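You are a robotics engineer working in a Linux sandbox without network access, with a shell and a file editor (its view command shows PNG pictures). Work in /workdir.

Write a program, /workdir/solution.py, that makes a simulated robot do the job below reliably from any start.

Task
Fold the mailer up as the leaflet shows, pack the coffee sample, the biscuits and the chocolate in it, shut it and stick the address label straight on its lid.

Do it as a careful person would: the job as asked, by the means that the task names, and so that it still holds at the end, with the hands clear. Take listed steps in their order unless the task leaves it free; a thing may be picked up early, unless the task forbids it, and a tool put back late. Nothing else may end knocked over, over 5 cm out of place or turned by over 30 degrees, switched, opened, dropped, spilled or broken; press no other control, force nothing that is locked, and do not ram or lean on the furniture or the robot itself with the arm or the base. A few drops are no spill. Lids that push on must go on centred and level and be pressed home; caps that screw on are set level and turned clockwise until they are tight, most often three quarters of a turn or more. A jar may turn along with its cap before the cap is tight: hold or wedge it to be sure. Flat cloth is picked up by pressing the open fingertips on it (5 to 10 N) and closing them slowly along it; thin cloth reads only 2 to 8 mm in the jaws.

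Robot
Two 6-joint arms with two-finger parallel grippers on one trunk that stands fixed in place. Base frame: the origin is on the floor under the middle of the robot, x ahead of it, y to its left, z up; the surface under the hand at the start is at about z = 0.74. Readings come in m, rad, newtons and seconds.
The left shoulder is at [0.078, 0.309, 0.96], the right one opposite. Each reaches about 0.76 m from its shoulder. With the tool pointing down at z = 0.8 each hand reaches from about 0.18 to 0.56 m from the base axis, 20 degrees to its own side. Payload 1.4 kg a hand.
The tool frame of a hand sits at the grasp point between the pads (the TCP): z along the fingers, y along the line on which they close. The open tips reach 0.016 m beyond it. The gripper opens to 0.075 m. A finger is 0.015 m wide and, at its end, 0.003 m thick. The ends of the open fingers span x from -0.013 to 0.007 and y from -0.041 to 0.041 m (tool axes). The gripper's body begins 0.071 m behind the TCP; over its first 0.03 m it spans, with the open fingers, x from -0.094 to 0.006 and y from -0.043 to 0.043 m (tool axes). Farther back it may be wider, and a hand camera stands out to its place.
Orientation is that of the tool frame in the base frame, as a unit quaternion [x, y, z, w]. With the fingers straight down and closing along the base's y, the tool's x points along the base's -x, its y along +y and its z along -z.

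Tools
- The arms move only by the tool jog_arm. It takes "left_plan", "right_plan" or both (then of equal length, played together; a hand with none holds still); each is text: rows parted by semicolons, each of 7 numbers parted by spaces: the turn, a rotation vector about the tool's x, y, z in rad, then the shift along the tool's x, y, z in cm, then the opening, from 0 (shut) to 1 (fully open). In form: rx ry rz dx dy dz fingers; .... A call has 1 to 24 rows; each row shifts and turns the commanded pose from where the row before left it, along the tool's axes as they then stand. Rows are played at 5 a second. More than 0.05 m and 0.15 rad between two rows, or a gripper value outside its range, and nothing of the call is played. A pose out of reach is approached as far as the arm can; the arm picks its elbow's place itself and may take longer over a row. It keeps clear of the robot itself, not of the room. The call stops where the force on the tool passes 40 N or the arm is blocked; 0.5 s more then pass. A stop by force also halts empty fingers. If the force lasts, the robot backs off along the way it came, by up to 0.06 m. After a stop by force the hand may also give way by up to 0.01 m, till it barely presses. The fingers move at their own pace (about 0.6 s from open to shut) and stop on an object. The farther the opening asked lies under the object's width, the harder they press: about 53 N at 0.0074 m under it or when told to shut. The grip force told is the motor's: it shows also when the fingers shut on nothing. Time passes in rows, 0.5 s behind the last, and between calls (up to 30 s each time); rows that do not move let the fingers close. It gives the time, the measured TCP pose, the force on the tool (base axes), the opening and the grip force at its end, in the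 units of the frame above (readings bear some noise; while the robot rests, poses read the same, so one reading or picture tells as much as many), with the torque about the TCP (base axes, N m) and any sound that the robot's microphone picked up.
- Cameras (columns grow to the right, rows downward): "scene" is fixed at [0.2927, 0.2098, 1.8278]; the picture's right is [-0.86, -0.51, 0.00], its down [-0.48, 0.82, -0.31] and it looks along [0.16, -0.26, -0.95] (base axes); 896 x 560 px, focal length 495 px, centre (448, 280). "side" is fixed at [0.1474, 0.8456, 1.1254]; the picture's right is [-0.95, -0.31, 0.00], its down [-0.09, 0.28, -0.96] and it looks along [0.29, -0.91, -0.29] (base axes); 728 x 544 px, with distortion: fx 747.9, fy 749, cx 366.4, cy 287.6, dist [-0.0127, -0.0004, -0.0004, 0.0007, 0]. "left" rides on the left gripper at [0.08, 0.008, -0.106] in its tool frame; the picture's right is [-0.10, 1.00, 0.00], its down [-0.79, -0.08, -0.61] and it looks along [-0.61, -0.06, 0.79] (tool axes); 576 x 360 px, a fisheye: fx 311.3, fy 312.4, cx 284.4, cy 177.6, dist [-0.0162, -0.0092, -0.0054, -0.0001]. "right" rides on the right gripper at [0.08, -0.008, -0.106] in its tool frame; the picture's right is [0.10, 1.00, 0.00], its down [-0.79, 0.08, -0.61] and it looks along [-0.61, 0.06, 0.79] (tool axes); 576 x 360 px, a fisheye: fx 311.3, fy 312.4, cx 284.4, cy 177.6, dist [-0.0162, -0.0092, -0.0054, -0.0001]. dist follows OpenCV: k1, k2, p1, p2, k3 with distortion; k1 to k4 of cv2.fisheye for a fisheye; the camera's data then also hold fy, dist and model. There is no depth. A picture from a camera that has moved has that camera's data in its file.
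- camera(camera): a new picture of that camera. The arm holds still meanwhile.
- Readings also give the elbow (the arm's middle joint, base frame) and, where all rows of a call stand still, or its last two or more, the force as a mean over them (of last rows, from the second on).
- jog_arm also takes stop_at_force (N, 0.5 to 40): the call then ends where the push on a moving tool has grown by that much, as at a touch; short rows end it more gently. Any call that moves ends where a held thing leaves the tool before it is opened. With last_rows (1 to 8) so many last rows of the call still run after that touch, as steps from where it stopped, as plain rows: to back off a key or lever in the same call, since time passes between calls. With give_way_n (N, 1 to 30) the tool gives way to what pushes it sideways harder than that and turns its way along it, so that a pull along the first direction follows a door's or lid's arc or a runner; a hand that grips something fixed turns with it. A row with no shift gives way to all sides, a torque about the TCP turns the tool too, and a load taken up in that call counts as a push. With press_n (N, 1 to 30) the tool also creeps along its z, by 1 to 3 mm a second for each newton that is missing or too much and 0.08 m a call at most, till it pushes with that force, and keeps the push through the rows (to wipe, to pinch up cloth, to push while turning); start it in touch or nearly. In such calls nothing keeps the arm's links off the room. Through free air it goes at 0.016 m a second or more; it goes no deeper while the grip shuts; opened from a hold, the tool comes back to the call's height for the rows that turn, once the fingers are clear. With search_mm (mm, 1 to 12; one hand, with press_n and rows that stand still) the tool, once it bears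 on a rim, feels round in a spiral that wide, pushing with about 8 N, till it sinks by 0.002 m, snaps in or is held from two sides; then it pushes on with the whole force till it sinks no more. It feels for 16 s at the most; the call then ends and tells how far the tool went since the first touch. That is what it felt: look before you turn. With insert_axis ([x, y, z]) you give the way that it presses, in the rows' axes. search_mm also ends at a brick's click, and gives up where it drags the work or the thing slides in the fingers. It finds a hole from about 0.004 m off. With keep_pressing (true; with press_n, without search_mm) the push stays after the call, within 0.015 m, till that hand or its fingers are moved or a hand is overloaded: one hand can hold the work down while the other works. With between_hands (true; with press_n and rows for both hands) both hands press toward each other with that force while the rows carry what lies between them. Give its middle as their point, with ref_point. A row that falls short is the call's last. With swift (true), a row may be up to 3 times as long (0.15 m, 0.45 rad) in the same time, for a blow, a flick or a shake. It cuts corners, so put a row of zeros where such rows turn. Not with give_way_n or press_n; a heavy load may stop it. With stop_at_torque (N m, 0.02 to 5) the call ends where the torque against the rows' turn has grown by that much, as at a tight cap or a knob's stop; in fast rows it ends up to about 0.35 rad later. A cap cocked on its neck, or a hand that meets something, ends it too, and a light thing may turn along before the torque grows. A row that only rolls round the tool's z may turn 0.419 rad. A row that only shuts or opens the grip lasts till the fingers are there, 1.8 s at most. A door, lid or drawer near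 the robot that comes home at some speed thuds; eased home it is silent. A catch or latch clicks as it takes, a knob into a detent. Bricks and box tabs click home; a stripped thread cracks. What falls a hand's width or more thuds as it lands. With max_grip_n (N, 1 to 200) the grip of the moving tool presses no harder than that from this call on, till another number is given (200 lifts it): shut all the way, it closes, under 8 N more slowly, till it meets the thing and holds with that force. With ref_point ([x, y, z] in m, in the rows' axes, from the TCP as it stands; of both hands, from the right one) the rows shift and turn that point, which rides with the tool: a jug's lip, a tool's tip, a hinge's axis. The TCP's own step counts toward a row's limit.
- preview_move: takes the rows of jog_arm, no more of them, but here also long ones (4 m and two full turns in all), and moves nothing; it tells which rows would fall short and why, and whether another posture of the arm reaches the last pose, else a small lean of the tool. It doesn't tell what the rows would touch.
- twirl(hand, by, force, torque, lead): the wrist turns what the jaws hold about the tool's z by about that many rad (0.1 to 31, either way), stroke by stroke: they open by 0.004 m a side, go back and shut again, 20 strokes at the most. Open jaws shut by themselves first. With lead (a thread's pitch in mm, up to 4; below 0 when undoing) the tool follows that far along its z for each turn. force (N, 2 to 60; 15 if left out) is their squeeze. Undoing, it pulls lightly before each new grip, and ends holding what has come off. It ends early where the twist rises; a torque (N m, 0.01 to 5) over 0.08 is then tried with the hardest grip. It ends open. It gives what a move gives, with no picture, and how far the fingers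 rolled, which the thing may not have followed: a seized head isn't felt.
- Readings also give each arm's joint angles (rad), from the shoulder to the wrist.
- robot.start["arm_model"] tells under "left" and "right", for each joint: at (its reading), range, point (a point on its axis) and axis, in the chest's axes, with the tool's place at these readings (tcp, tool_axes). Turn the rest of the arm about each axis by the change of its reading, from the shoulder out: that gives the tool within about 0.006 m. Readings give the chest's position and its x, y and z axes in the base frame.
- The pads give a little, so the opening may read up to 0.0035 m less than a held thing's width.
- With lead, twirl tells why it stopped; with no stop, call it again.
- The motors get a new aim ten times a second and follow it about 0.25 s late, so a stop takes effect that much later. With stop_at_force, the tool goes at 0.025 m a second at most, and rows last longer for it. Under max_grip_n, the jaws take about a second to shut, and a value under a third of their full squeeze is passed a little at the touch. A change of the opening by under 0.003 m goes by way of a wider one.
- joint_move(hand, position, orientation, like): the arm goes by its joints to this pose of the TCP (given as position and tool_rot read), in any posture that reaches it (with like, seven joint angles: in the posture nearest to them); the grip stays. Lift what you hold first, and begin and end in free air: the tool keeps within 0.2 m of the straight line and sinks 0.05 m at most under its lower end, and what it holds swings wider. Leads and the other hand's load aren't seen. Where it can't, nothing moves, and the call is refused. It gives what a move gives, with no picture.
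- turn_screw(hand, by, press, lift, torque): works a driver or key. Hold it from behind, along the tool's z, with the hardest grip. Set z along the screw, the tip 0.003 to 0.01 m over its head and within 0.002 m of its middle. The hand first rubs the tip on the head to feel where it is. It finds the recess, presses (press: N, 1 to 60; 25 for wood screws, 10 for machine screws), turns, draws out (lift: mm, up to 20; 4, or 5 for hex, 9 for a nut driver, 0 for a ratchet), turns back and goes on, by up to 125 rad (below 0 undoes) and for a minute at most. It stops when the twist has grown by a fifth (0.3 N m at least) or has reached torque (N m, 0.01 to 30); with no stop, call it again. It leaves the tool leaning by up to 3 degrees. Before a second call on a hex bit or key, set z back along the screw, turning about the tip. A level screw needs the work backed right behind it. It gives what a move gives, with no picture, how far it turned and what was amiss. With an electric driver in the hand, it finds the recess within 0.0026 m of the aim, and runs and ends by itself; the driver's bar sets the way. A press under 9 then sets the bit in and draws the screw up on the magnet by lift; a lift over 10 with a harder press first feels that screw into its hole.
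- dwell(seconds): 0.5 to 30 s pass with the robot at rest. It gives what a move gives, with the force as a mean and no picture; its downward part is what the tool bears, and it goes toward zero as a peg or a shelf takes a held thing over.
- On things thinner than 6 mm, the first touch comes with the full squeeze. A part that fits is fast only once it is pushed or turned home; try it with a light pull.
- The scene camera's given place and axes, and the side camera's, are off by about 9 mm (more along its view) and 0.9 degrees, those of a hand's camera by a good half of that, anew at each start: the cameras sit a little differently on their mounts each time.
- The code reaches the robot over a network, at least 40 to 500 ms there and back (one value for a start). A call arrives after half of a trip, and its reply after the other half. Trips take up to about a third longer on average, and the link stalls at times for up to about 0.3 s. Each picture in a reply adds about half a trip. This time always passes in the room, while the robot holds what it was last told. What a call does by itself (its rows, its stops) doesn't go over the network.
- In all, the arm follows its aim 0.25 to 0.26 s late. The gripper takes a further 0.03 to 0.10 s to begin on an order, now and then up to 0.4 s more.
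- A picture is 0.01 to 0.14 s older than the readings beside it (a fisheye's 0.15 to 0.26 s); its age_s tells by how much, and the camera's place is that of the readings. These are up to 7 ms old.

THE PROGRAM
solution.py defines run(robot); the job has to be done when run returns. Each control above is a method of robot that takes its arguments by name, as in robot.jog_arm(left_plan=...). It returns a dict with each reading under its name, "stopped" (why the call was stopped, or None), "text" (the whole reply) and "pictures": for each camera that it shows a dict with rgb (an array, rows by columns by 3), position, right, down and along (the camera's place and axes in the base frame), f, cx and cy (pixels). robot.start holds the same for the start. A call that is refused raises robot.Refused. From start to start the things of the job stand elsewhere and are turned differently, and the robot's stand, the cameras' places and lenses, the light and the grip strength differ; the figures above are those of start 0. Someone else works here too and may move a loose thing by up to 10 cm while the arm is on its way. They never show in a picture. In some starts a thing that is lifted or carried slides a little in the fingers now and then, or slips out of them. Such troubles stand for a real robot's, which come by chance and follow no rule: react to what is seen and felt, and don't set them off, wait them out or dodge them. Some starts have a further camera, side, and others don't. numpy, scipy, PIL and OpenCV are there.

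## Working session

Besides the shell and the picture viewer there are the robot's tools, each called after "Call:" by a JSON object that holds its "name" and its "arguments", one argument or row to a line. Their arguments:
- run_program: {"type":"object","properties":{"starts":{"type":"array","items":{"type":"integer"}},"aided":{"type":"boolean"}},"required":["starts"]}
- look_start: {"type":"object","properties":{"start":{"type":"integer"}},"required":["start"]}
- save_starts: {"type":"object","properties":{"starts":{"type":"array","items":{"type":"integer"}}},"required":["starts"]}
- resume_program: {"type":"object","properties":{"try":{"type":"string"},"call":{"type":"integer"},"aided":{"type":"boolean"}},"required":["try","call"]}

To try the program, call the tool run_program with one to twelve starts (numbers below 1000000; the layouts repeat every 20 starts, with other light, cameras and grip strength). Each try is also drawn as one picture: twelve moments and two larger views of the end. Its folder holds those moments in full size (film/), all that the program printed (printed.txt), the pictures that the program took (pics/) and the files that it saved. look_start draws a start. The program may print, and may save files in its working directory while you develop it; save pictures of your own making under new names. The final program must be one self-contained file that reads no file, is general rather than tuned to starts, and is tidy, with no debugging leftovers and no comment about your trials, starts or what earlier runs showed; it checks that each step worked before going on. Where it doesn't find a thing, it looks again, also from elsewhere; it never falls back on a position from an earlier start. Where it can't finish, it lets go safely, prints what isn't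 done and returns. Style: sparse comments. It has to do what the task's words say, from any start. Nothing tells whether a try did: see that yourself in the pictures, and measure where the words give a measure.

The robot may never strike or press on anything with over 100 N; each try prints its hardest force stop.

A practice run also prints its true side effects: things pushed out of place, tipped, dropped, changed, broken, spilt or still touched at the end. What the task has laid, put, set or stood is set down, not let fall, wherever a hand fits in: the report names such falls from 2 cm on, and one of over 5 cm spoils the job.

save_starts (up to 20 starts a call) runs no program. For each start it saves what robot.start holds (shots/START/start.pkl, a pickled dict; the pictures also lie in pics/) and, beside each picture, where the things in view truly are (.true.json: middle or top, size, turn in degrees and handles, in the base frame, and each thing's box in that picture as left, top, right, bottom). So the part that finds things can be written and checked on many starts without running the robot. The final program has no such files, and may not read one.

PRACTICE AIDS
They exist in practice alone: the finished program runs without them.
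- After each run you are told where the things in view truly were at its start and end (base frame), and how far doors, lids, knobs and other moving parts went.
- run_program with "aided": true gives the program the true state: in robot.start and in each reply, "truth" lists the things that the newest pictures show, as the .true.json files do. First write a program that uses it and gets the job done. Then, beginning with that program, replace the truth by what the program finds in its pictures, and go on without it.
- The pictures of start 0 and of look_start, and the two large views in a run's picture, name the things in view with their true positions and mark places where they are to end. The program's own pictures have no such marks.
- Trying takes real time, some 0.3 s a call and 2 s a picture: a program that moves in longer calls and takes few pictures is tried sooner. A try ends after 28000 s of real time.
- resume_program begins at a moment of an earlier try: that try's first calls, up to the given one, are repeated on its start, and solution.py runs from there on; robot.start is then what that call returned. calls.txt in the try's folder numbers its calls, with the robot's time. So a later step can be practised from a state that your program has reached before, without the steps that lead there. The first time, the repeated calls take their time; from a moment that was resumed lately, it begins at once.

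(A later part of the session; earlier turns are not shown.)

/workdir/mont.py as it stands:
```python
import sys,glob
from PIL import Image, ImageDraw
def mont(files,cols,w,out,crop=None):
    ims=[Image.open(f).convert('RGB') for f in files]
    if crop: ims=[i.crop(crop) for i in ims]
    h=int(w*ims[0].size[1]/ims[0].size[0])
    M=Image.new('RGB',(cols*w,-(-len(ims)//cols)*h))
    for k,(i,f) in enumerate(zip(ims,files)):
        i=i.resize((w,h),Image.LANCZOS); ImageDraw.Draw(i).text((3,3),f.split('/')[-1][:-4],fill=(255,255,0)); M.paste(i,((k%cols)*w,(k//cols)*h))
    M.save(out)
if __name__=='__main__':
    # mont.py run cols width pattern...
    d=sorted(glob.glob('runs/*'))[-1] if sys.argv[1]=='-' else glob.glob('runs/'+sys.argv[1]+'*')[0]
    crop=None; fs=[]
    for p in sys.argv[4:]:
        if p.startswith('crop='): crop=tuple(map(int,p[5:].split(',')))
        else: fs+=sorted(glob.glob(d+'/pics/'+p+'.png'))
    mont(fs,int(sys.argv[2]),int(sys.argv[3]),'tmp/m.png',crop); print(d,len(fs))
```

```bash
cd /workdir; python3 mont.py 084_start36 3 640 1099_scene 1118_left 1141_scene 1149_left 1148_scene 1195_left; ls runs/082_start*/pics | head -0; grep -h "bent\|PROBE\|probe" runs/082_start*/dbg.txt | head -40
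```

```text
runs/084_start36 6
[499]    probe nudged [3.2 1.4] front=92 back=87 Lfear=90 Rfear=87
[1068]    probe bent [ 1.9 -1.6] lid=58 tuck=100 Lwing=96 Rwing=92
[1073]    probe in [ 2.9 -1.6] lid=75 tuck=104 Lwing=96 Rwing=92
[1078]    probe home [ 1.9 -1.6] lid=99 tuck=80 back=83 front=90
[482]    probe nudged [1.8 0.7] front=92 back=89 Lfear=85 Rfear=90
[512]    probe nudged [4.6 2.7] front=92 back=91 Lfear=86 Rfear=84
[1080]    probe bent [ 2.3 -0.8] lid=57 tuck=103 Lwing=98 Rwing=94
[1085]    probe in [ 2.3 -0.8] lid=73 tuck=105 Lwing=98 Rwing=94
[1090]    probe home [2.3 0.2] lid=99 tuck=80 back=84 front=86
[1140]    probe bent [-9.6 -0.5] lid=99 tuck=80 Rwing=94
[1145]    probe in [-9.6 -0.5] lid=99 tuck=80 Lwing=98 Rwing=94
[1150]    probe home [-9.6 -0.5] lid=99 tuck=80 back=84 front=86
[1190]    probe bent [-2.9 -0.9] lid=99 tuck=80 Lwing=98 Rwing=94
[1195]    probe in [-2.9 -0.9] lid=99 tuck=80 Lwing=98 Rwing=94
[1200]    probe home [-2.9 -0.9] lid=99 tuck=80 back=84 front=86
[512]    probe nudged [0.1 1. ] front=86 back=88 Lfear=88 Rfear=86
[1202]    probe bent [2.5 0.2] lid=64 tuck=91 Lwing=101 Rwing=96
[1207]    probe in [2.5 0.2] lid=76 tuck=96 Lwing=101 Rwing=96
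[1212]    probe home [1.5 0.1] lid=99 tuck=80 back=83 front=88
[481]    probe nudged [1.8 2.2] front=92 back=89 Lfear=76 Rfear=86
[1147]    probe bent [ 2.4 -0.4] lid=57 tuck=106 Lwing=94 Rwing=95
[1152]    probe in [ 2.4 -0.4] lid=71 tuck=105 Lwing=94 Rwing=95
[1157]    probe home [ 2.4 -0.4] lid=98 tuck=80 back=84 front=84
[1203]    probe bent [-2.   0.7] lid=98 tuck=80 Rwing=95
[1208]    probe in [-2.   0.7] lid=98 tuck=80 Lwing=94 Rwing=95
[1213]    probe home [-2.   0.7] lid=99 tuck=80 back=84 front=84
[1262]    probe bent [-2.2  0.6] lid=99 tuck=80 Rwing=95
[1267]    probe in [-2.2  0.6] lid=98 tuck=80 Lwing=94 Rwing=95
[1272]    probe home [-2.2  0.6] lid=99 tuck=80 back=84 front=84
[487]    probe nudged [0.5 0.3] front=88 back=88 Lfear=87 Rfear=87
[1096]    probe bent [ 0.1 -0.4] lid=58 tuck=106 Lwing=95 Rwing=93
[1101]    probe in [ 1.1 -0.5] lid=74 tuck=109 Lwing=95 Rwing=93
[1106]    probe home [ 1.1 -0.5] lid=98 tuck=81 back=84 front=90
[478]    probe nudged [4.2 0.1] front=92 back=88 Lfear=90 Rfear=86
[526]    probe nudged [ 1.2 -2.8] front=92 back=88 Lfear=90 Rfear=86
[576]    probe nudged [ 1.4 -2.9] front=92 back=88 Lfear=90 Rfear=86
[1221]    probe bent [-0.9 -3.1] lid=55 tuck=106 Lwing=96 Rwing=96
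[1226]    probe in [-0.9 -3.1] lid=72 tuck=110 Lwing=96 Rwing=96
[1231]    probe home [ 0.1 -3.1] lid=99 tuck=80 back=83 front=88
[571]    probe nudged [6.7 4.6] front=92 back=90 Lfear=87 Rfear=86
```

View /workdir/tmp/m.png

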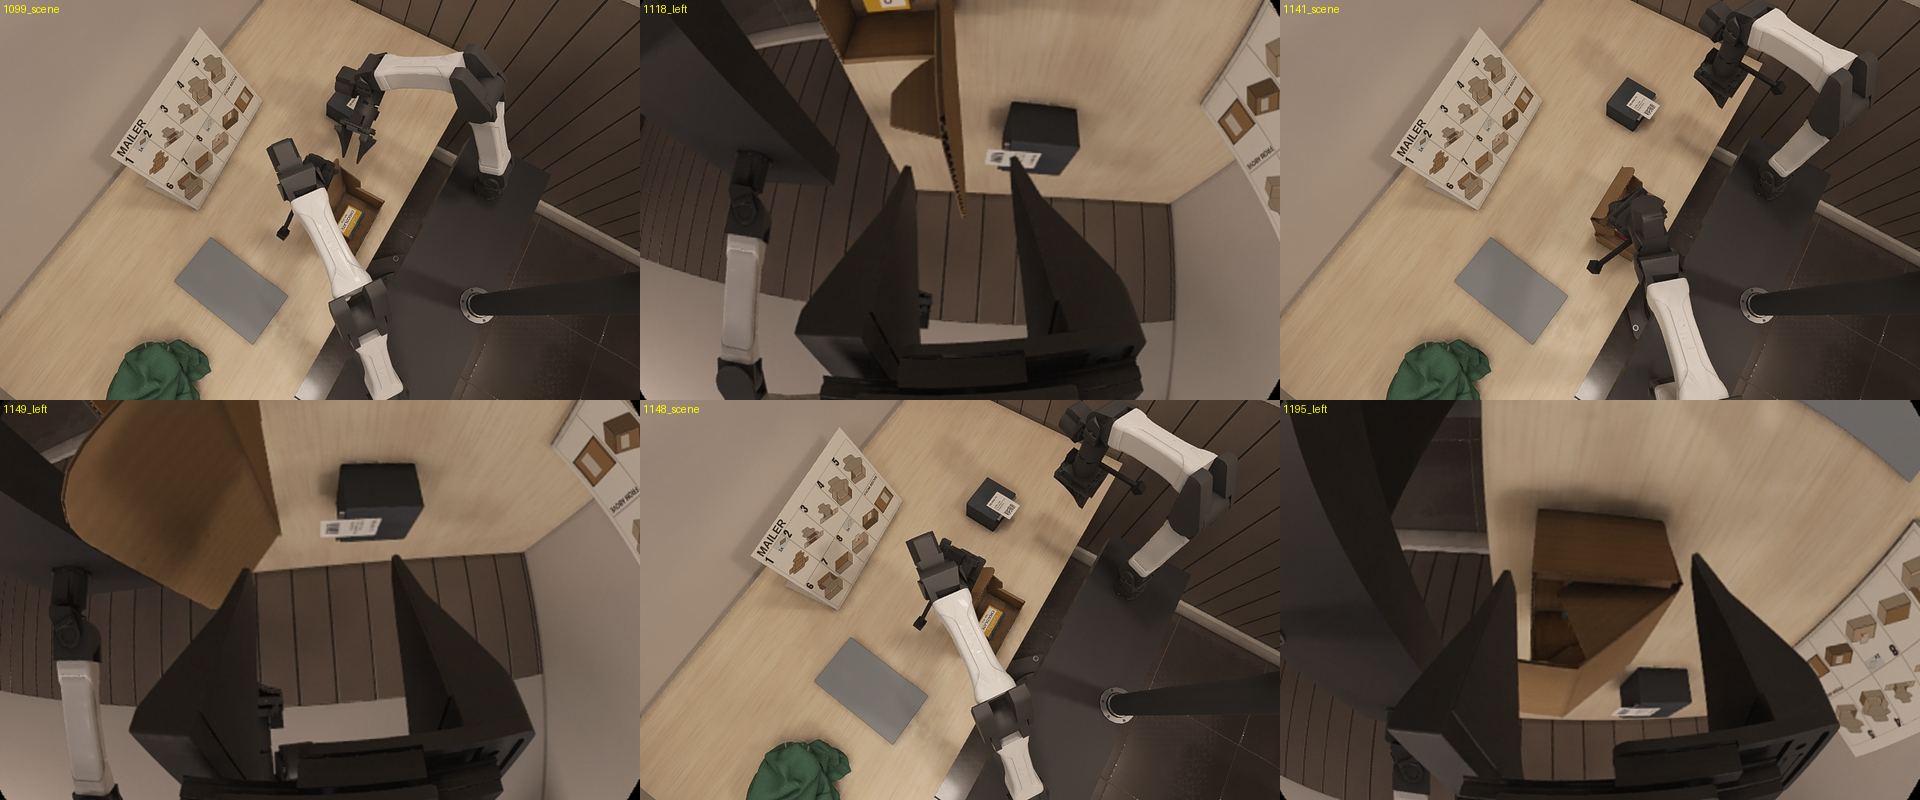

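```bash
cd /workdir; cat src/devh.py | sed -n '1,200p' | grep -n "def probe" -A22; for s in 36 31 35 38; do echo == $s; ls runs/084_start$s/film | tr '\n' ' '; echo; grep "dwell" runs/084_start$s/calls.txt | awk '$2>1450' | awk '{printf "%s:%s ", $1,$2}'; echo; done; grep -h "chose shut_lid" -B1 runs/082_start*/dbg.txt | cut -c1-150
```

```text
36:def probe(job, label, *keys, eyes=(None, "left", "right")):
37-    if job.rig.robot and not FAKE:
38-        Link.truth = {}
39-        for e in eyes: job.rig.call("camera", camera=e or "scene")
40-        A = {PART[n[7:]]: t["now"] for n, t in Link.truth.items() if "now" in t}; F = true_frame()
41-        note("   probe", label, "" if F is None else (inv(job.frame) @ job.off @ F)[:2, 3] * 1e3, *[f"{short(k)}={A[k]:.0f}" for k in keys if k in A])
42-def trace(t, tilt, lack, names):
43-    if TRACE: note("     key", t.at * 1e3, "tilt", tilt, {n: round(float(l) * 1e3, 1) for n, l in zip(names, lack) if l > 0.0005})
44-PART = {"front wall": "front", "back wall": "back", "lid": "lid", "tuck flap": "tuck"}
45-for _s in SIDES: PART.update({f"{_s} outer wall": f"{_s} outer", f"{_s} wall top": f"{_s} top", f"{_s} inner wall": f"{_s} inner", f"{_s} lid wing": f"{_s} wing", f"{_s} front ear": f"{_s} front ear", f"{_s} back ear": f"{_s} back ear"})
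46-def short(k): return "".join(w[0].upper() if w in SIDES else w[0] if w in ("front", "back") and " " in k else w[:5] for w in k.split())
47-def true_frame():
48-    m = Link.truth.get("mailer"); return m and on_table(*m["centre"][:2], m["yaw"] + 90)
49-def keep(job, name):
50-    if FAKE or job.rig.robot is None: return
51-    Link.until = 2700
52-    twin = copy.deepcopy(job, {id(job.rig.robot): None, id(job.views): []}); twin.planned = None
53-    pickle.dump((Link.n, twin), open(f"ck_{name}.pkl", "wb"), protocol=4); note("CHECKPOINT", name, "t=%.0f real=%.0f pics=%d" % (Link.last["time_s"], time.time() - _t0, Link.pics), {k[:4]: int(v) for k, v in Link.real.items()}, "cpu", int(time.process_time()))
54-def resume(robot, run, name):
55-    Link.n, job = pickle.load(open(f"/workdir/runs/{run}/ck_{name}.pkl", "rb")); job.rig.robot = robot; Link.until = robot.start["time_s"] + 330
56-    for k, v in dict(locked=set(), pinched=None, labelled=False, retry=0, shut=False, board=None, board_shift=np.zeros(3)).items(): job.__dict__.setdefault(k, v)
57-    for a in job.rig.arms.values() if not FAKE else ():
58-        old = a.read; a.take(robot.start)
== 36
00_0s.png 01_889s.png 02_1226s.png 03_1411s.png 04_1642s.png 05_1854s.png 06_1940s.png 07_2043s.png 08_2163s.png 09_2261s.png 10_2332s.png 11_2365s.png 
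1094:1725.2 1132:1783.9 1135:1788.0 1138:1793.8 1186:1876.2 1189:1879.9 1192:1885.7 1236:1965.0 1239:1968.8 1242:1974.7 1313:2121.2 1316:2125.1 1319:2130.9 1367:2216.4 1370:2220.2 1373:2226.3 1417:2309.0 1420:2312.6 1423:2318.3 
== 31
00_0s.png 01_899s.png 02_1086s.png 03_1283s.png 04_1404s.png 05_1450s.png 06_1546s.png 07_1660s.png 08_1737s.png 09_1829s.png 10_1871s.png 11_1896s.png 
1294:1600.4 1331:1641.3 1334:1644.1 1337:1649.0 1388:1717.6 1391:1720.4 1394:1725.3 1444:1795.1 1447:1797.9 1450:1802.8 
== 35
00_0s.png 01_516s.png 02_1028s.png 03_1226s.png 04_1294s.png 05_1429s.png 06_1592s.png 07_1667s.png 08_1742s.png 09_1821s.png 10_1868s.png 11_1893s.png 
1179:1586.3 1216:1629.4 1219:1632.8 1222:1637.8 1267:1706.1 1270:1708.8 1273:1713.8 1325:1787.6 1328:1790.4 1331:1795.3 
== 38
00_0s.png 01_888s.png 02_1061s.png 03_1135s.png 04_1248s.png 05_1297s.png 06_1462s.png 07_1549s.png 08_1627s.png 09_1683s.png 10_1711s.png 11_1729s.png 
1330:1456.8 1368:1498.0 1371:1500.5 1374:1505.2 1428:1572.0 1431:1574.5 1434:1579.2 1483:1642.0 1486:1644.5 1489:1649.1 
[1041]  see (0.335 -0.035 1) err [0.3 0.5] -0.3 574/706 lid=-3/-0 tuck=44/44 Lbear=103/90 
[1041]  chose shut_lid 0 left lack 0.0
--
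[1055]  see (0.332 -0.037 -0) err [ 0.7 -0.1] 0.9 537/661 lid=-4/-1 tuck=46/46 
[1055]  chose shut_lid 0 left lack 0.0
--
[1102]  see (0.338 -0.038 -0) err [ 2.9 -0.7] 0.2 570/665 lid=56 tuck=102 back=86 Rtop=78/83 
[1102]  chose shut_lid 0 left lack 6.1
--
[1162]  see (0.337 -0.038 -0) err [ 2.6 -0.8] 0.2 609/691 lid=67 tuck=107 back=86 Rtop=78/83 
[1162]  chose shut_lid 0 left lack 6.3
--
[1167]  see (0.330 -0.044 -2) err [-2.8 -1.4] 0.2 458/527 lid=-5/-1 tuck=49/46 Lbear=98/90 
[1167]  chose shut_lid 0 left lack 0.0
--
[1117]  see (0.334 -0.038 -0) err [-0.3  0.1] -0.7 476/595 lid=-4/-2 tuck=47/47 Lbear=96/90 
[1117]  chose shut_lid 0 left lack 0.0
--
[1169]  see (0.339 -0.037 -1) err [2.7 0.2] -0.1 583/643 lid=51 tuck=96 back=86 Rbear=98/90 
[1169]  chose shut_lid 0 left lack 4.9
--
[1225]  see (0.339 -0.037 -1) err [2.5 0.2] -0.4 569/626 lid=51 tuck=96 back=86 Rbear=98/90 
[1225]  chose shut_lid 0 left lack 4.9
--
[1069]  see (0.334 -0.033 1) err [-0.1 -0.4] -0.5 543/646 lid=-3/-1 tuck=47/47 Ltop=81/86 Lbear=99/90 Linner=99/93 
[1069]  chose shut_lid 0 left lack 0.0
--
[1190]  see (0.333 -0.036 1) err [-2.6  0.7] 0.1 393/459 lid=-3/-1 tuck=46/46 Lbear=96/90 
[1190]  chose shut_lid 0 left lack 0.0
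--
[1319]  see (0.330 -0.033 -0) err [-2.3 -0.3] 0.5 315/400 lid=-6/-1 tuck=49/46 Lbear=96/90 
[1319]  chose shut_lid 0 left lack 0.5
```

```bash
cd /workdir; for f in core model see track rig space calib job; do diff tmp/src_v4/$f.py src/$f.py; done | cut -c1-220
```

```text
0a1
> import contextlib
21a22,26
> def shut_at(back):
>     """The angles of the shut lid, which stays level as the back wall leans."""
>     return {"back": back, "lid": 182 - back, "tuck": back - 3}
> 
> 
124c124
< def fit_solid(view, image, frame, size, reaches, sigma=(0.01, 0.01, 0, 0, 0, 0.15), within=np.eye(4)):
---
> def fit_solid(view, image, frame, size, reaches, sigma, within):
155c155
< def find_solid(view, image, size, z, centre, span, yaws):
---
> def find_solid(view, image, size, z, centre, span, yaws, sigma=(0.01, 0.01, 0, 0, 0, 0.15), within=np.eye(4)):
159c159
<     frame, score = view.match(filled, [corners(size)], z, centre, vec(*span), yaws, 0.004, rim=2)
---
>     frame, score = view.match(filled, [apply(within, corners(size))], z, centre, vec(*span), yaws, 0.004, rim=2)
162,163c162,163
<     frame, share = fit_solid(view, image, frame, size, np.maximum(len(kernel) * vec(1, 0.7, 0.4, 0.25), 2).round())
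<     note("     solid", float(score), share) if VERBOSE else None
---
>     frame, share = fit_solid(view, image, frame, size, np.maximum(len(kernel) * vec(1, 0.7, 0.4, 0.25), 2).round(), sigma, within)
>     note("     solid", float(score), share) if VERBOSE or within[0, 0] < 1 else None
65a66,76
> def card_above(view, frame):
>     """The share of card in what a picture shows just above the outline of the shut mailer."""
>     masks = []
>     for height in (0.083, 0.11):
>         ends = apply(frame, corners((0.135, 0.2, height)) + vec(0.003, 0, height / 2))
>         masks.append(cv2.fillConvexPoly(np.zeros(view.light.shape, np.uint8), cv2.convexHull(view.project(ends).round().astype(np.int32)), 1))
>     band = view.evidence("card")[(masks[1] > masks[0]) & np.isfinite(view.light)]
>     note("   card above", float(np.mean(band > 0.5)), len(band))
>     return np.mean(band > 0.5) if len(band) > 200 else 1.0
> 
> 
70a82,83
>     if part == "shut":
>         return [shut_at(back) for back in (83, 86, 89)]
87a88,95
>     @contextlib.contextmanager
>     def carrying(self, balls):
>         self.load = balls
>         try:
>             yield
>         finally:
>             self.load = balls[:0]
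> 
3c3
< LIMB_RADII = vec(50, 42, 40, 38, 36, 43, 41, 42, 33, 42, 42) / 1000
---
> LIMB_RADII = vec(50, 42, 40, 38, 36, 43, 41, 46, 33, 42, 42) / 1000
13a14
>         self.board, self.board_shift, self.shut = None, np.zeros(3), False
22c23
<         frame, angles, agree, seen = self.track(self.angles, parts, 0)
---
>         frame, angles, agree, seen = self.track(self.angles, self.loose_parts() if self.shut and parts else parts, 0)
25,27c26,28
<             tipped = (0, self.angles["back"]) if 10 < self.angles["back"] < 55 else (0,)
<             guesses = [angles] + [{**self.angles, "floor": a} for a in tipped]
<             frame, angles, agree, seen = max((self.track(guess, PARTS, 12) for guess in guesses), key=lambda t: t[2] - 0.4 * t[3])
---
>             back = min(self.angles["back"], 48)
>             guesses = [angles, {**self.angles, "floor": 0}] + [{**self.angles, "back": back, "floor": back}] * self.may_tip()
>             frame, angles, agree, seen = max((self.track(guess, self.loose_parts(), 12) for guess in guesses), key=lambda t: t[2] - 0.4 * t[3])
30a32,33
>         if self.shut:
>             self.angles.update(shut_at(np.clip(angles["back"], 80, 91)))
32a36,41
>     def may_tip(self):
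>         return not self.locked and bool(self.angles["back"] > 10)
> 
>     def loose_parts(self):
>         return ["shut", "front"] if self.shut else [part for part in PARTS if "wing" in part or part.split()[0] not in self.locked]
> 
40,42c49
<                 board = find_solid(view, view.evidence("board"), BOARD, TABLE + BOARD[2] / 2, (0.5, 0), (0.25, 0.55), range(0, 180, 4))
<                 if board is not None:
<                     self.things["board"] = cuboid("board", board, BOARD, 0.006)
---
>                 self.see_board(view)
54a62,70
>     def see_board(self, view):
>         frame = find_solid(view, view.evidence("board"), BOARD, TABLE + BOARD[2] / 2, (0.5, 0), (0.25, 0.55), range(0, 180, 4))
>         if frame is not None:
>             self.put_board(frame)
>         return frame is not None
> 
>     def put_board(self, frame):
>         self.board, self.things["board"] = frame, cuboid("board", frame, BOARD, 0.006)
> 
181c197,201
<             self.go(arm, parked(arm), settle=False, ahead=None)
---
>             try:
>                 self.go(arm, parked(arm), settle=False, ahead=None)
>             except Failed:
>                 self.rig.move({arm: arm.goal @ pose((0, 0, -0.05))}, speed=0.06)
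>                 self.go(arm, parked(arm), settle=False, ahead=None)
```

```bash
cd /workdir; cat src/fold.py
```

```text
class Folding(Bench):
    def room(self):
        """A function that gives the gap between the mailer, in a frame, and the other things."""
        rim = rim_points(fold(self.angles))[::2]
        things = [BEAM_BLOCK, *self.things.values(), *(cuboid(n, T, PACKS[n], 0) for n, T in self.packs.items() if n not in self.stowed)]
        return lambda T: block_gaps(things, apply(T, rim)).min()

    def places(self, x, y, yaw, count=30):
        """Frames near a preferred one to which the mailer slides without touching anything; its own counts as nearer."""
        room = self.room()
        frames = [on_table(x + 0.02 * i, y + 0.025 * j, yaw + 9 * k) for i in range(-3, 5) for j in range(-6, 7) for k in range(-3, 4)]
        frames = sorted(frames + [self.frame], key=lambda T: distance(T, on_table(x, y, yaw)) - 0.03 * (T is self.frame))
        need = min(0.008, room(self.frame) - 0.002)
        free = (T for T in frames if T is self.frame or room(T) > 0.012 and all(room(blend(self.frame, T, s / 8)) > need for s in range(1, 8)))
        return itertools.islice(free, count)

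    def rolled(self, side):
        return self.angles[f"{side} inner"] > 85

    def take_side(self, hand, side, place=None, **to):
        """Grips a side's finished wall, or else its back ear; then slides the mailer to a place, or turns the ear to new angles."""
        arm, name, point = self.rig.arms[hand], f"{side} back ear", (90, SIDES[side] * 119, 0)
        end = {**self.angles, **to}
        sweep = end["back"] - end["floor"] - self.angles["back"] + self.angles["floor"]

        def touches(lean):
            turn, at = tool(0, lean), self.on(name, point)
            above = at - 0.04 * turn[:, 2]
            if self.rolled(side):
                at = vec(0.0012 * lean - 0.032, SIDES[side] * 0.0897, 0.042)
                above = at + 0.048 * UP
            path = [self.touch(p, turn, width=0.04) for p in (above, at)]
            if not to:
                return path + [self.touch(at, turn, frame=blend(self.frame, place, s), without=(name, *side_parts(side))) for s in (0.33, 0.67, 1)]
            for share in np.linspace(0, 1, 7)[1:]:
                angles = {k: self.angles[k] + share * (to[k] - self.angles[k]) for k in to}
                path.append(self.touch(self.on(name, point, angles), tool(0, lean + share * sweep), push=-7 * UP, angles=angles, without=(name,)))
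            return path

        leans = np.clip(10, 3 - sweep, 52 - sweep) + vec(0, 4, -5, 8) if to else (52, 46, 40, 25) if self.rolled(side) else (10, 20, 0, 30, 40)
        if not self.rig.other(arm).holding:
            self.park(self.rig.other(arm))
        steps = self.approach(arm, lambda: map(touches, leans))
        self.pinch(arm, steps, *((0.006, 0.013) if self.rolled(side) else (0.001, 0.005)))
        self.take_over(arm)
        self.rig.move({arm: steps[1:]}, speed=0.06, spin=20, settle=not to)
        self.frame = self.frame if to else place
        self.angles.update(to)

    def take_over(self, arm, force=7):
        if self.rig.other(arm).holding:
            self.rig.move({arm: Step(arm.goal, -force * UP)})
            self.park(self.rig.other(arm))

    def handles(self, *rest):
        sides = [side for side in HANDS if self.rolled(side)] or [side for side in HANDS if self.angles[f"{side} back ear"] > 75]
        return [(hand, side, *rest) for hand, side in sorted(itertools.product(HANDS, sides), key=lambda h: h[0] != h[1])]

    def bring(self, place):
        def slide():
            self.let_go(*self.rig.arms.values())
            self.perform(Folding.take_side, self.handles(place))
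            self.let_go(*self.rig.arms.values())

        parts = ["floor", "back"] if self.may_tip() else ["back"] if self.locked else []
        self.until(lambda: distance(self.frame, place) < 0.012, slide, "the mailer could not be moved", parts)

    def fold_back_ear(self, hand, side):
        arm, name, s = self.rig.arms[hand], f"{side} back ear", SIDES[side]
        hinge, out, spots = vec(0.09, s * 0.09, 0), vec(0, s, 0), [(0.092, -s * v, 0.05) for v in (0.04, 0.02, 0.06)]
        self.turn_up([name], lambda: self.lift_edge(arm, name, hinge, out, 0.054, spots, 3.0),
                     lambda: self.fold_over(arm, name, hinge, out, 0.036 - 0.005 * (self.retry % 3), 0.054, spots, force=2.6))

    def turn_up(self, parts, lift, lay_over):
        name = parts[0]

        def act():
            if self.angles[name] < 12:
                lift()
                self.observe(*parts)
            if self.angles[name] >= 12:
                self.level()
                lay_over()

        self.until(lambda: self.angles[name] > 80, act, f"the {name} flap does not stand", parts, tries=5)

    def level(self):
        """Sets the mailer on its floor again if the lid's weight has tipped it back."""
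        if self.angles["floor"] > 8:
            self.perform(lambda job, hand, side: job.take_side(hand, side, floor=0), self.handles())
            self.let_go(*self.rig.arms.values())
            self.observe("floor", "back")

    def fold_back(self, place):
        self.bring(place)
        for side in HANDS:
            self.fold_back_ear(side, side)
        self.clear()
        ways = list(itertools.product((0, 0.03, 0.05), HANDS))
        self.until(lambda: self.angles["back"] > 36, lambda: self.perform(Folding.swing_back_wall, ways), "the back wall does not stand", ["back", "lid"])

    def swing_back_wall(self, onward, hand):
        """Turns the back wall up by its ears, hand over hand; half way, the mailer can slide on to where the lid lay."""
        arm, other = self.rig.arms[hand], self.rig.arms[opposite(hand)]
        if self.angles["back"] < 33 or onward:
            self.take_side(other.name, other.name, back=50, floor=0)
            if onward:
                shift, held = pose((onward, 0, 0)), other.goal
                if self.room()(shift @ self.frame) < 0.008:
                    raise Failed("the mailer has no room")
                self.rig.move({other: [Step(held, -4 * UP), Step(shift @ held, -4 * UP), Step(shift @ held, -7 * UP)]}, speed=0.05)
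                self.frame, self.lack = shift @ self.frame, max(self.lack, 0.003)
            self.observe("back", hands=[hand])
        self.take_side(hand, hand, back=97, floor=0)
        hinge = self.frame @ pose((0.059, 0, 0))
        grasp = inv(hinge) @ arm.goal
        self.rig.wait(1)
        self.rig.move({arm: [Step(hinge @ pose(0 * UP, rot((0, 1, 0), a)) @ grasp, -4 * UP) for a in (13, 26, 39, 52)]}, speed=0.06, spin=25)
        self.angles["back"] = 45.0
        self.let_go(arm)

    def fold_front(self, place, hand):
        self.bring(place)
        arm, s, ears = self.rig.arms[hand], SIDES[hand], [f"{side} front ear" for side in (hand, opposite(hand))]
        spots = [(0.034, -s * v, 0.028) for v in (0.04, 0.05, 0.03)]

        def lay_over():
            self.fold_over(arm, "front", vec(-0.059, s * 0.05, 0), vec(-1, 0, 0), 0.053, 0.07, spots, 3.0, 18, 3.0, 35, (s * 90, -s * 15))
            self.angles.update(dict.fromkeys(ears, -42.0))

        self.turn_up(["front", "floor", "back", *ears], lambda: self.raise_front(arm), lay_over)
        for name, side in zip(ears, (hand, opposite(hand))):
            self.until(lambda: self.angles[name] > 72, lambda: self.sweep_ear(side), f"the {name} is not folded in", [name, "front"])
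        self.clear()
        self.observe("floor", "back")

    def edge_touch(self, arm, name, point, angles, aside, back=0.0, **options):
        """A pinch on the front wall or the tuck flap from its free edge, with the hand leant toward its own side."""
        turn = fold({**self.angles, **angles})[NAMES.index(name), :3, :3] @ rot((0, point[0], 0), 90) @ tool(-arm.side * 90, aside)
        return self.touch(self.on(name, point, angles) - back * turn[:, 2], turn, angles=angles, **options)

    def raise_front(self, arm):
        """The other hand tips the mailer back, so that this one can pinch the front wall and bend it up against the table."""
        other = self.rig.other(arm)
        if not other.holding or self.angles["floor"] < 20:
            self.let_go(other)
            self.take_side(other.name, other.name, floor=self.angles["back"] - 3)
            self.observe("floor")

        def touches(aside, slope):
            def at(floor, front, back=0, **options):
                return self.edge_touch(arm, "front", (-111, arm.side * 45, 0), dict(floor=floor, front=front), aside, back, **options)

            floor = self.angles["floor"]
            path = [replace(at(floor, slope - floor, back, width=0.045), blocks=self.blocks()) for back in (0.04, 0)]
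            stages = [(share * floor, 60 + share * (slope - floor - 60), 3 - 3 * share) for share in (0.75, 0.5, 0.25, 0)]
            stages += [(0, 72, 5), (0, 84, 5), (0, 56, 2)]
            return path + [at(a, b, push=-force * UP, without=("front",)) for a, b, force in stages] + [at(0, 56, 0.04, width=0.035, without=("front",))]

        steps = self.approach(arm, lambda: (touches(aside, slope) for slope in (46, 52) for aside in (15, 30, 0)))
        self.pinch(arm, steps)
        self.take_over(arm, 0)
        self.rig.move({arm: steps[1:-1]}, speed=0.07, spin=20)
        self.angles.update(floor=0.0, front=42.0)
        self.let_go(arm)

    def webs(self, arm, out):
        """The two headings of the webs for closing along a direction, the easier first."""
        return sorted(heading(out) + vec(90, -90), key=lambda web: abs(wrap(web - self.outward(arm))))

    def lift_edge(self, arm, name, hinge, out, radius, spots, lift, to=55):
        """Raises a flat panel by pressing a corner of one pad against its free edge and following its arc."""
        axis, edge, force, width = np.cross(out, UP), hinge + radius * out, 4 + lift, 0.045

        def touches(web, tilt):
            turn = tool(web, 8, heading(-out)) @ rot((0, 1, 0), tilt)
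            turn = rz(4 * np.sign(tilt * turn[:, 0] @ axis)) @ turn
            how = dict(turn=turn, tip=pad(turn, width, out) - vec(0.0055 * np.sign(tilt), 0, 0), width=width)
            path = [self.touch(edge + 0.007 * out + z * UP, speed=0.04, **how) for z in (0.025, 0.005)]
            how.update(without=(name,))
            for off, down, inward, speed in ((6, 5, 0, 0.006), (6, 2, 0, 0.01), (-3, 2, 3, 0.006), (-3, 9, 3, 0.01),
                                             (-1, 5, force + 1, 0.003), (0, 0, force, 0.001)):
                path.append(self.touch(edge + off / 1000 * out, push=-down * UP - inward * out, speed=speed, **how))
            for a in np.linspace(0, to, 6)[1:]:
                R = rot(axis, a)
                push = R @ (min(a / 20, 1) * lift * UP - force * out)
                path.append(self.touch(hinge + radius * R @ out, push=push, speed=0.015, angles={name: a}, **how))
            return path + [self.touch(hinge + radius * R @ out + 0.02 * out, angles={name: 0.5 * to}, **how)]

        steps = self.work(arm, lambda: (touches(web, tilt) for tilt in (-4, -14, 6, -24, 16, -34) for web in self.webs(arm, out)), spots)
        self.rig.move({arm: steps}, speed=0.08)
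        self.angles[name] = 0.5 * to - 4

    def fold_over(self, arm, name, hinge, out, radius, edge, spots, force, press=6, seconds=0.5, lean=40, late=(0, 0)):
        """Gets under a raised panel, lays it right over and presses the crease; late is a roll and a lean aside on the way."""
        axis, start = np.cross(out, UP), self.angles[name]

        def touches(web):
            def turn(a):
                roll, aside = np.interp(a, (30, 110), (0, 1)) * vec(*late)
                return rot(-out, aside) @ tool(web + roll, np.interp(a, (35, 135), (lean, 12)), heading(-out))

            def along(a, push=0, shown=None):
                R = rot(axis, a)
                at = hinge + R @ (radius * out - 0.004 * UP)
                return self.touch(at, turn(a), push=R @ UP * push, angles={name: shown or a}, give=(15, 20, 30), without=(name,))

            near, low = np.cos(np.radians(start)), max(0, edge * np.sin(np.radians(start)) - 0.022)
            way = (edge * near + 0.014, low + 0.03), (edge * near + 0.011, low + 0.006), (radius * near + 0.008, 0.6 * low + 0.005)
            path = [self.touch(hinge + r * out + z * UP, turn(0), give=(15, 20, 30), without=(name,) * (k == 2)) for k, (r, z) in enumerate(way)]
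            path += [along(max(a, start), force) for a in (20, 45, 65, 85, 110)]
            path += [replace(along(a), push=self.frame[:3, :3] @ (-force * out - down * UP)) for a, down in ((130, 1), (150, 3), (165, 6), (172, press))]
            return path + [along(a, 0, max(a, 95)) for a in (150, 120, 90, 70)]

        steps = self.work(arm, lambda: map(touches, self.webs(arm, out)), spots)
        self.rig.move({arm: steps[:-4]}, speed=0.07, spin=30)
        st(arm, self.frame, "over")
        self.rig.wait(seconds)
        self.rig.move({arm: steps[-4:]}, speed=0.1, spin=30)
        self.angles[name] = 95.0

    def sweep_ear(self, side, to=153):
        """Swings a front ear of the standing wall inward with the closed fingers."""
        arm, name, s = self.rig.arms[side], f"{side} front ear", SIDES[side]

        def along(a, off=6, height=14, force=0.0, shown=None):
            angles = {"front": min(self.angles["front"], 92), name: a}
            at, face = (self.on(name, (-59 - height, s * 132, z - off), angles) for z in (0, 1))
            turn = tool(s * np.interp(a, (0, 170), (45, 0)), np.interp(a, (0, 90, 170), (32, 18, 0)), -s * min(a, 90) * 0.7)
            return self.touch(at, turn, give=(15, 20, 50), push=force * unit(face - at), angles={**angles, name: shown or a})

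        def touches():
            now = self.angles[name]
            path = [along(now, off=18, height=height) for height in (85, 14)]
            path += [along(a, force=2) for a in np.linspace(now + 10, to, 9)]
            return [path + [along(a, shown=max(a, 88)) for a in (140, 110, 80)] + [along(80, off=12, height=85, shown=88)]]

        steps = self.work(arm, touches, [(u, -s * v, 0.06) for u in (0.01, 0.025) for v in (0.035, 0.045)], 18)
        self.rig.move({arm: steps[:-4]}, speed=0.07, spin=30)
        self.rig.wait(0.5)
        self.rig.move({arm: steps[-4:]}, speed=0.1, spin=30)
        self.angles[name] = 88.0

    def fold_side(self, place, side):
        """One hand holds the mailer by its far side while the other rolls this side's walls in over the ears."""
        far = opposite(side)
        other = self.rig.arms[far]

        def act():
            if not other.holding and self.rolled(far):
                self.take_side(far, far, place)
            elif not other.holding:
                self.level()
                self.bring(place)
                self.level()
                self.take_side(far, far, back=90)
            self.rig.move({other: Step(other.goal, -7 * UP)})
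            self.observe("back", side)
            if not self.locked and self.retry % 3 != 1:
                self.right_front(self.rig.arms[side])
            if self.roll_of(side)[0] < 35:
                self.raise_side(side)
                self.observe("back", side)
            if self.roll_of(side)[0] >= 35:
                self.roll_side(side)

        def done():
            if not self.rolled(side):
                self.locked.discard(side)
            return side in self.locked

        self.until(done, act, f"the {side} wall is not locked", [side], 6, other)
        self.angles.update({f"{side} front ear": 90.0, f"{side} back ear": 90.0})
        self.clear()
        self.observe("back", "front", "lid")

    def wall_touches(self, arm, name, stages, aside, lean, v=0, frame=None):
        """Closed fingers outside the front or back wall, at (height, distance, wall angle, force) in turn."""
        s = 1 if name == "back" else -1
        turn = rot((0, s, 0), lean) @ tool(-arm.side * 90, aside)
        return [self.touch(self.on(name, (s * (113 + up), v, -off), {name: angle}), turn, give=(0, 10, 15), push=(-s * force, 0, 0),
                           without=(name, "lid", "tuck") * (off < 9), frame=frame) for up, off, angle, force in stages]

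    def right_front(self, arm):
        """Pushes the front wall quite upright, since the ears of a leaning wall stand too high for the sides to roll over."""
        now = min(self.angles["front"], 86)
        stages = (27, 25, now, 0), (2, 12, now, 0), (2, 4, 88, 1), (2, 3, 93, 3), (2, 14, now, 0)
        steps = self.plan(arm, (self.wall_touches(arm, "front", stages, aside, lean, arm.side * 35) for lean in (20, 12, 30, 5) for aside in (30, 40, 20, 48)))
        self.go(arm, steps[0])
        self.rig.move({arm: steps[1:]}, speed=0.04)
        self.angles["front"] = 90.0

    def roll_of(self, side):
        outer, top, inner = (self.angles[name] for name in side_parts(side))
        return outer, top + inner

    def side_touch(self, side, outer, roll, radius, off, aside, width, finger, force=0.0, give=(10, 12, 0), shift=(0, 0), free=False, lean=20, u=-5, part=2):
        """A pad's end (finger 1: the inner one) at a place on a side's inner wall, or on its outer one (part 0)."""
        s, parts = SIDES[side], side_parts(side)
        angles = dict(zip(parts, (outer, min(0.8 * roll, 90), roll - min(0.8 * roll, 90))))
        p, face = (self.on(parts[part], 1000 * PANELS[parts[part]][1] + (u, s * radius, z - off), angles) for z in (0, 1))
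        swing, inward = rot((1, 0, 0), -s * aside), vec(0, -s, 0)
        turn = swing @ tool(0, lean)
        at = p - (shift[0] * swing @ UP + shift[1] * inward) / 1000
        return self.touch(at, turn, pad(turn, width, finger * inward), width, give, force * unit(face - p), angles=angles, without=() if free else parts)

    def raise_side(self, side, tilt=12):
        """The other hand tilts the mailer so that a finger gets under this side's edge and can bend it up and over."""
        arm, s, flat = self.rig.arms[side], SIDES[side], self.frame
        other, (start, bent) = self.rig.other(arm), self.roll_of(side)
        pivot, grasp = vec(0, -s * 0.0932, -HALF), inv(flat) @ other.goal
        path, holds = [], []
        for outer, roll, shift, share in ((0, 0, (-12, 18), 1), (0, 0, (28, 16), 1), (0, 0, (28, 0), 1),
                                          (13, 10, (28, -2), 0.5), (31, 10, (28, -2), 0), (max(35, 50 - start), 10, (28, -2), 0)):
            self.frame = flat @ pose(pivot, rot((1, 0, 0), s * share * tilt)) @ pose(-pivot)
            path.append(self.side_touch(side, start + outer, bent + roll, 68, 0, 22 + share * tilt, 0.055, -1, roll / 10, shift=shift, free=shift[1] > 0))
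            holds.append((self.frame, Step(self.frame @ grasp, other.push)))
        self.frame = flat
        for outer, roll, aside, force in ((68, 15, 15, 1.5), (80, 15, 10, 1.5), (91, 25, 10, 1.5), (91, 55, 18, 1.5), (91, 88, 22, 1.5),
                                          (88, 60, 18, 0), (70, 48, 14, 0), (50, 40, 12, 0)):
            path.append(self.side_touch(side, outer, max(roll, bent), 40, 2, aside, 0.045, -1, force))
        path.append(self.side_touch(side, 48, 40, 95, 8, 12, 0.045, -1))
        steps = self.plan(arm, [path], [holds[0][1], holds[-1][1]])
        self.rig.move({other: holds[0][1]}, speed=0.05, spin=12, settle=True)
        try:
            self.frame = holds[0][0]
            self.go(arm, steps[0])
        finally:
            self.frame = flat
        self.rig.move({arm: steps[1:3]}, speed=0.05)
        self.rig.move({arm: steps[3:5], other: [hold for _, hold in holds[3:5]]}, speed=0.05, spin=12)
        self.rig.move({arm: steps[5:-4]}, speed=0.06)
        self.rig.move({arm: steps[-4:]}, speed=0.08)
        self.angles.update(zip(side_parts(side), (50, 44, 2)))

    def roll_side(self, side):
        """One finger rolls the inner wall over while the other backs the outer wall; the palm then seats the tabs."""
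        rig, arm, (start, bent) = self.rig, self.rig.arms[side], self.roll_of(side)

        def touches(lean):
            how = dict(lean=lean, u=1.2 * lean - 29)
            if bent > 160:
                path = [self.side_touch(side, start, bent, radius, 14, 0, 0.04, 1, **how) for radius in (-15, 40)]
            elif bent > 85:
                path = [self.side_touch(side, outer, bent, radius, off, 40, OPEN, -1, part=0, free=off > 5, **how)
                        for outer, radius, off in ((start, 90, 14), (start, 55, 14), (start, 55, 3), (start / 2 + 46, 55, 2), (92, 55, 2))]
            else:
                path = [self.side_touch(side, start, bent, radius, 25, 15, 0.07, 1, free=True, **how) for radius in (85, 42)]
                for outer, roll, off in ((start + 5, bent, 4.5), (75, bent + 5, 4.5), (91, 60, 3.5), (91, 80, 2), (91, 100, 2)):
                    path.append(self.side_touch(side, max(outer, start), max(roll, bent), 45, off, 15, 0.07, 1, 1.5, (6, 6, 0), **how))
            for roll, radius, width, aside in ((115, 47, 0.06, 10), (135, 50, 0.05, 5), (152, 50, 0.038, 0), (168, 48, 0.025, 0), (180, 46, 0.014, 0)):
                if roll > min(bent, 175) - 15:
                    how["lean"] = np.interp(roll, (100, 168), (lean, 40))
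                    path.append(self.side_touch(side, 90, roll, radius, 2, aside, width, 1, 2, (0, 0, 0), **how))
            return path + [replace(path[-1], at=path[-1].at - 0.013 * UP, push=-16 * UP, blocks=[TABLE_BLOCK])]

        *steps, seated = self.approach(arm, lambda: map(touches, (36, 30)))
        rig.heard, above = "", steps[-1].pose
        rig.move({arm: steps}, speed=0.05, spin=30)
        for squeeze, force in ((5, 12), (3, 16), (9, 20)):
            rig.set_width(arm, 0, max_grip_n=squeeze)
            rig.move({arm: [Step(seated.pose, -force / 2 * UP), Step(seated.pose, -force * UP)]}, speed=0.015)
            st(arm, self.frame, "seat " + str(rig.heard.count("click")))
            rig.move({arm: seated.pose})
            if rig.robot is None or rig.heard.count("click") >= 2:
                break
            rig.set_width(arm, 0.015, max_grip_n=200)
            rig.move({arm: above}, speed=0.04)
        locked = rig.robot is None or "click" in rig.heard
        rig.set_width(arm, 0.03 if locked else 0.07, max_grip_n=200)
        rig.move({arm: pose(0.06 * UP) @ above}, speed=0.1)
        self.angles.update(zip(side_parts(side), ROLLED if locked else (66, 45, 72)))
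        if locked:
            self.locked.add(side)
            self.angles.update(front=86, back=85)
```

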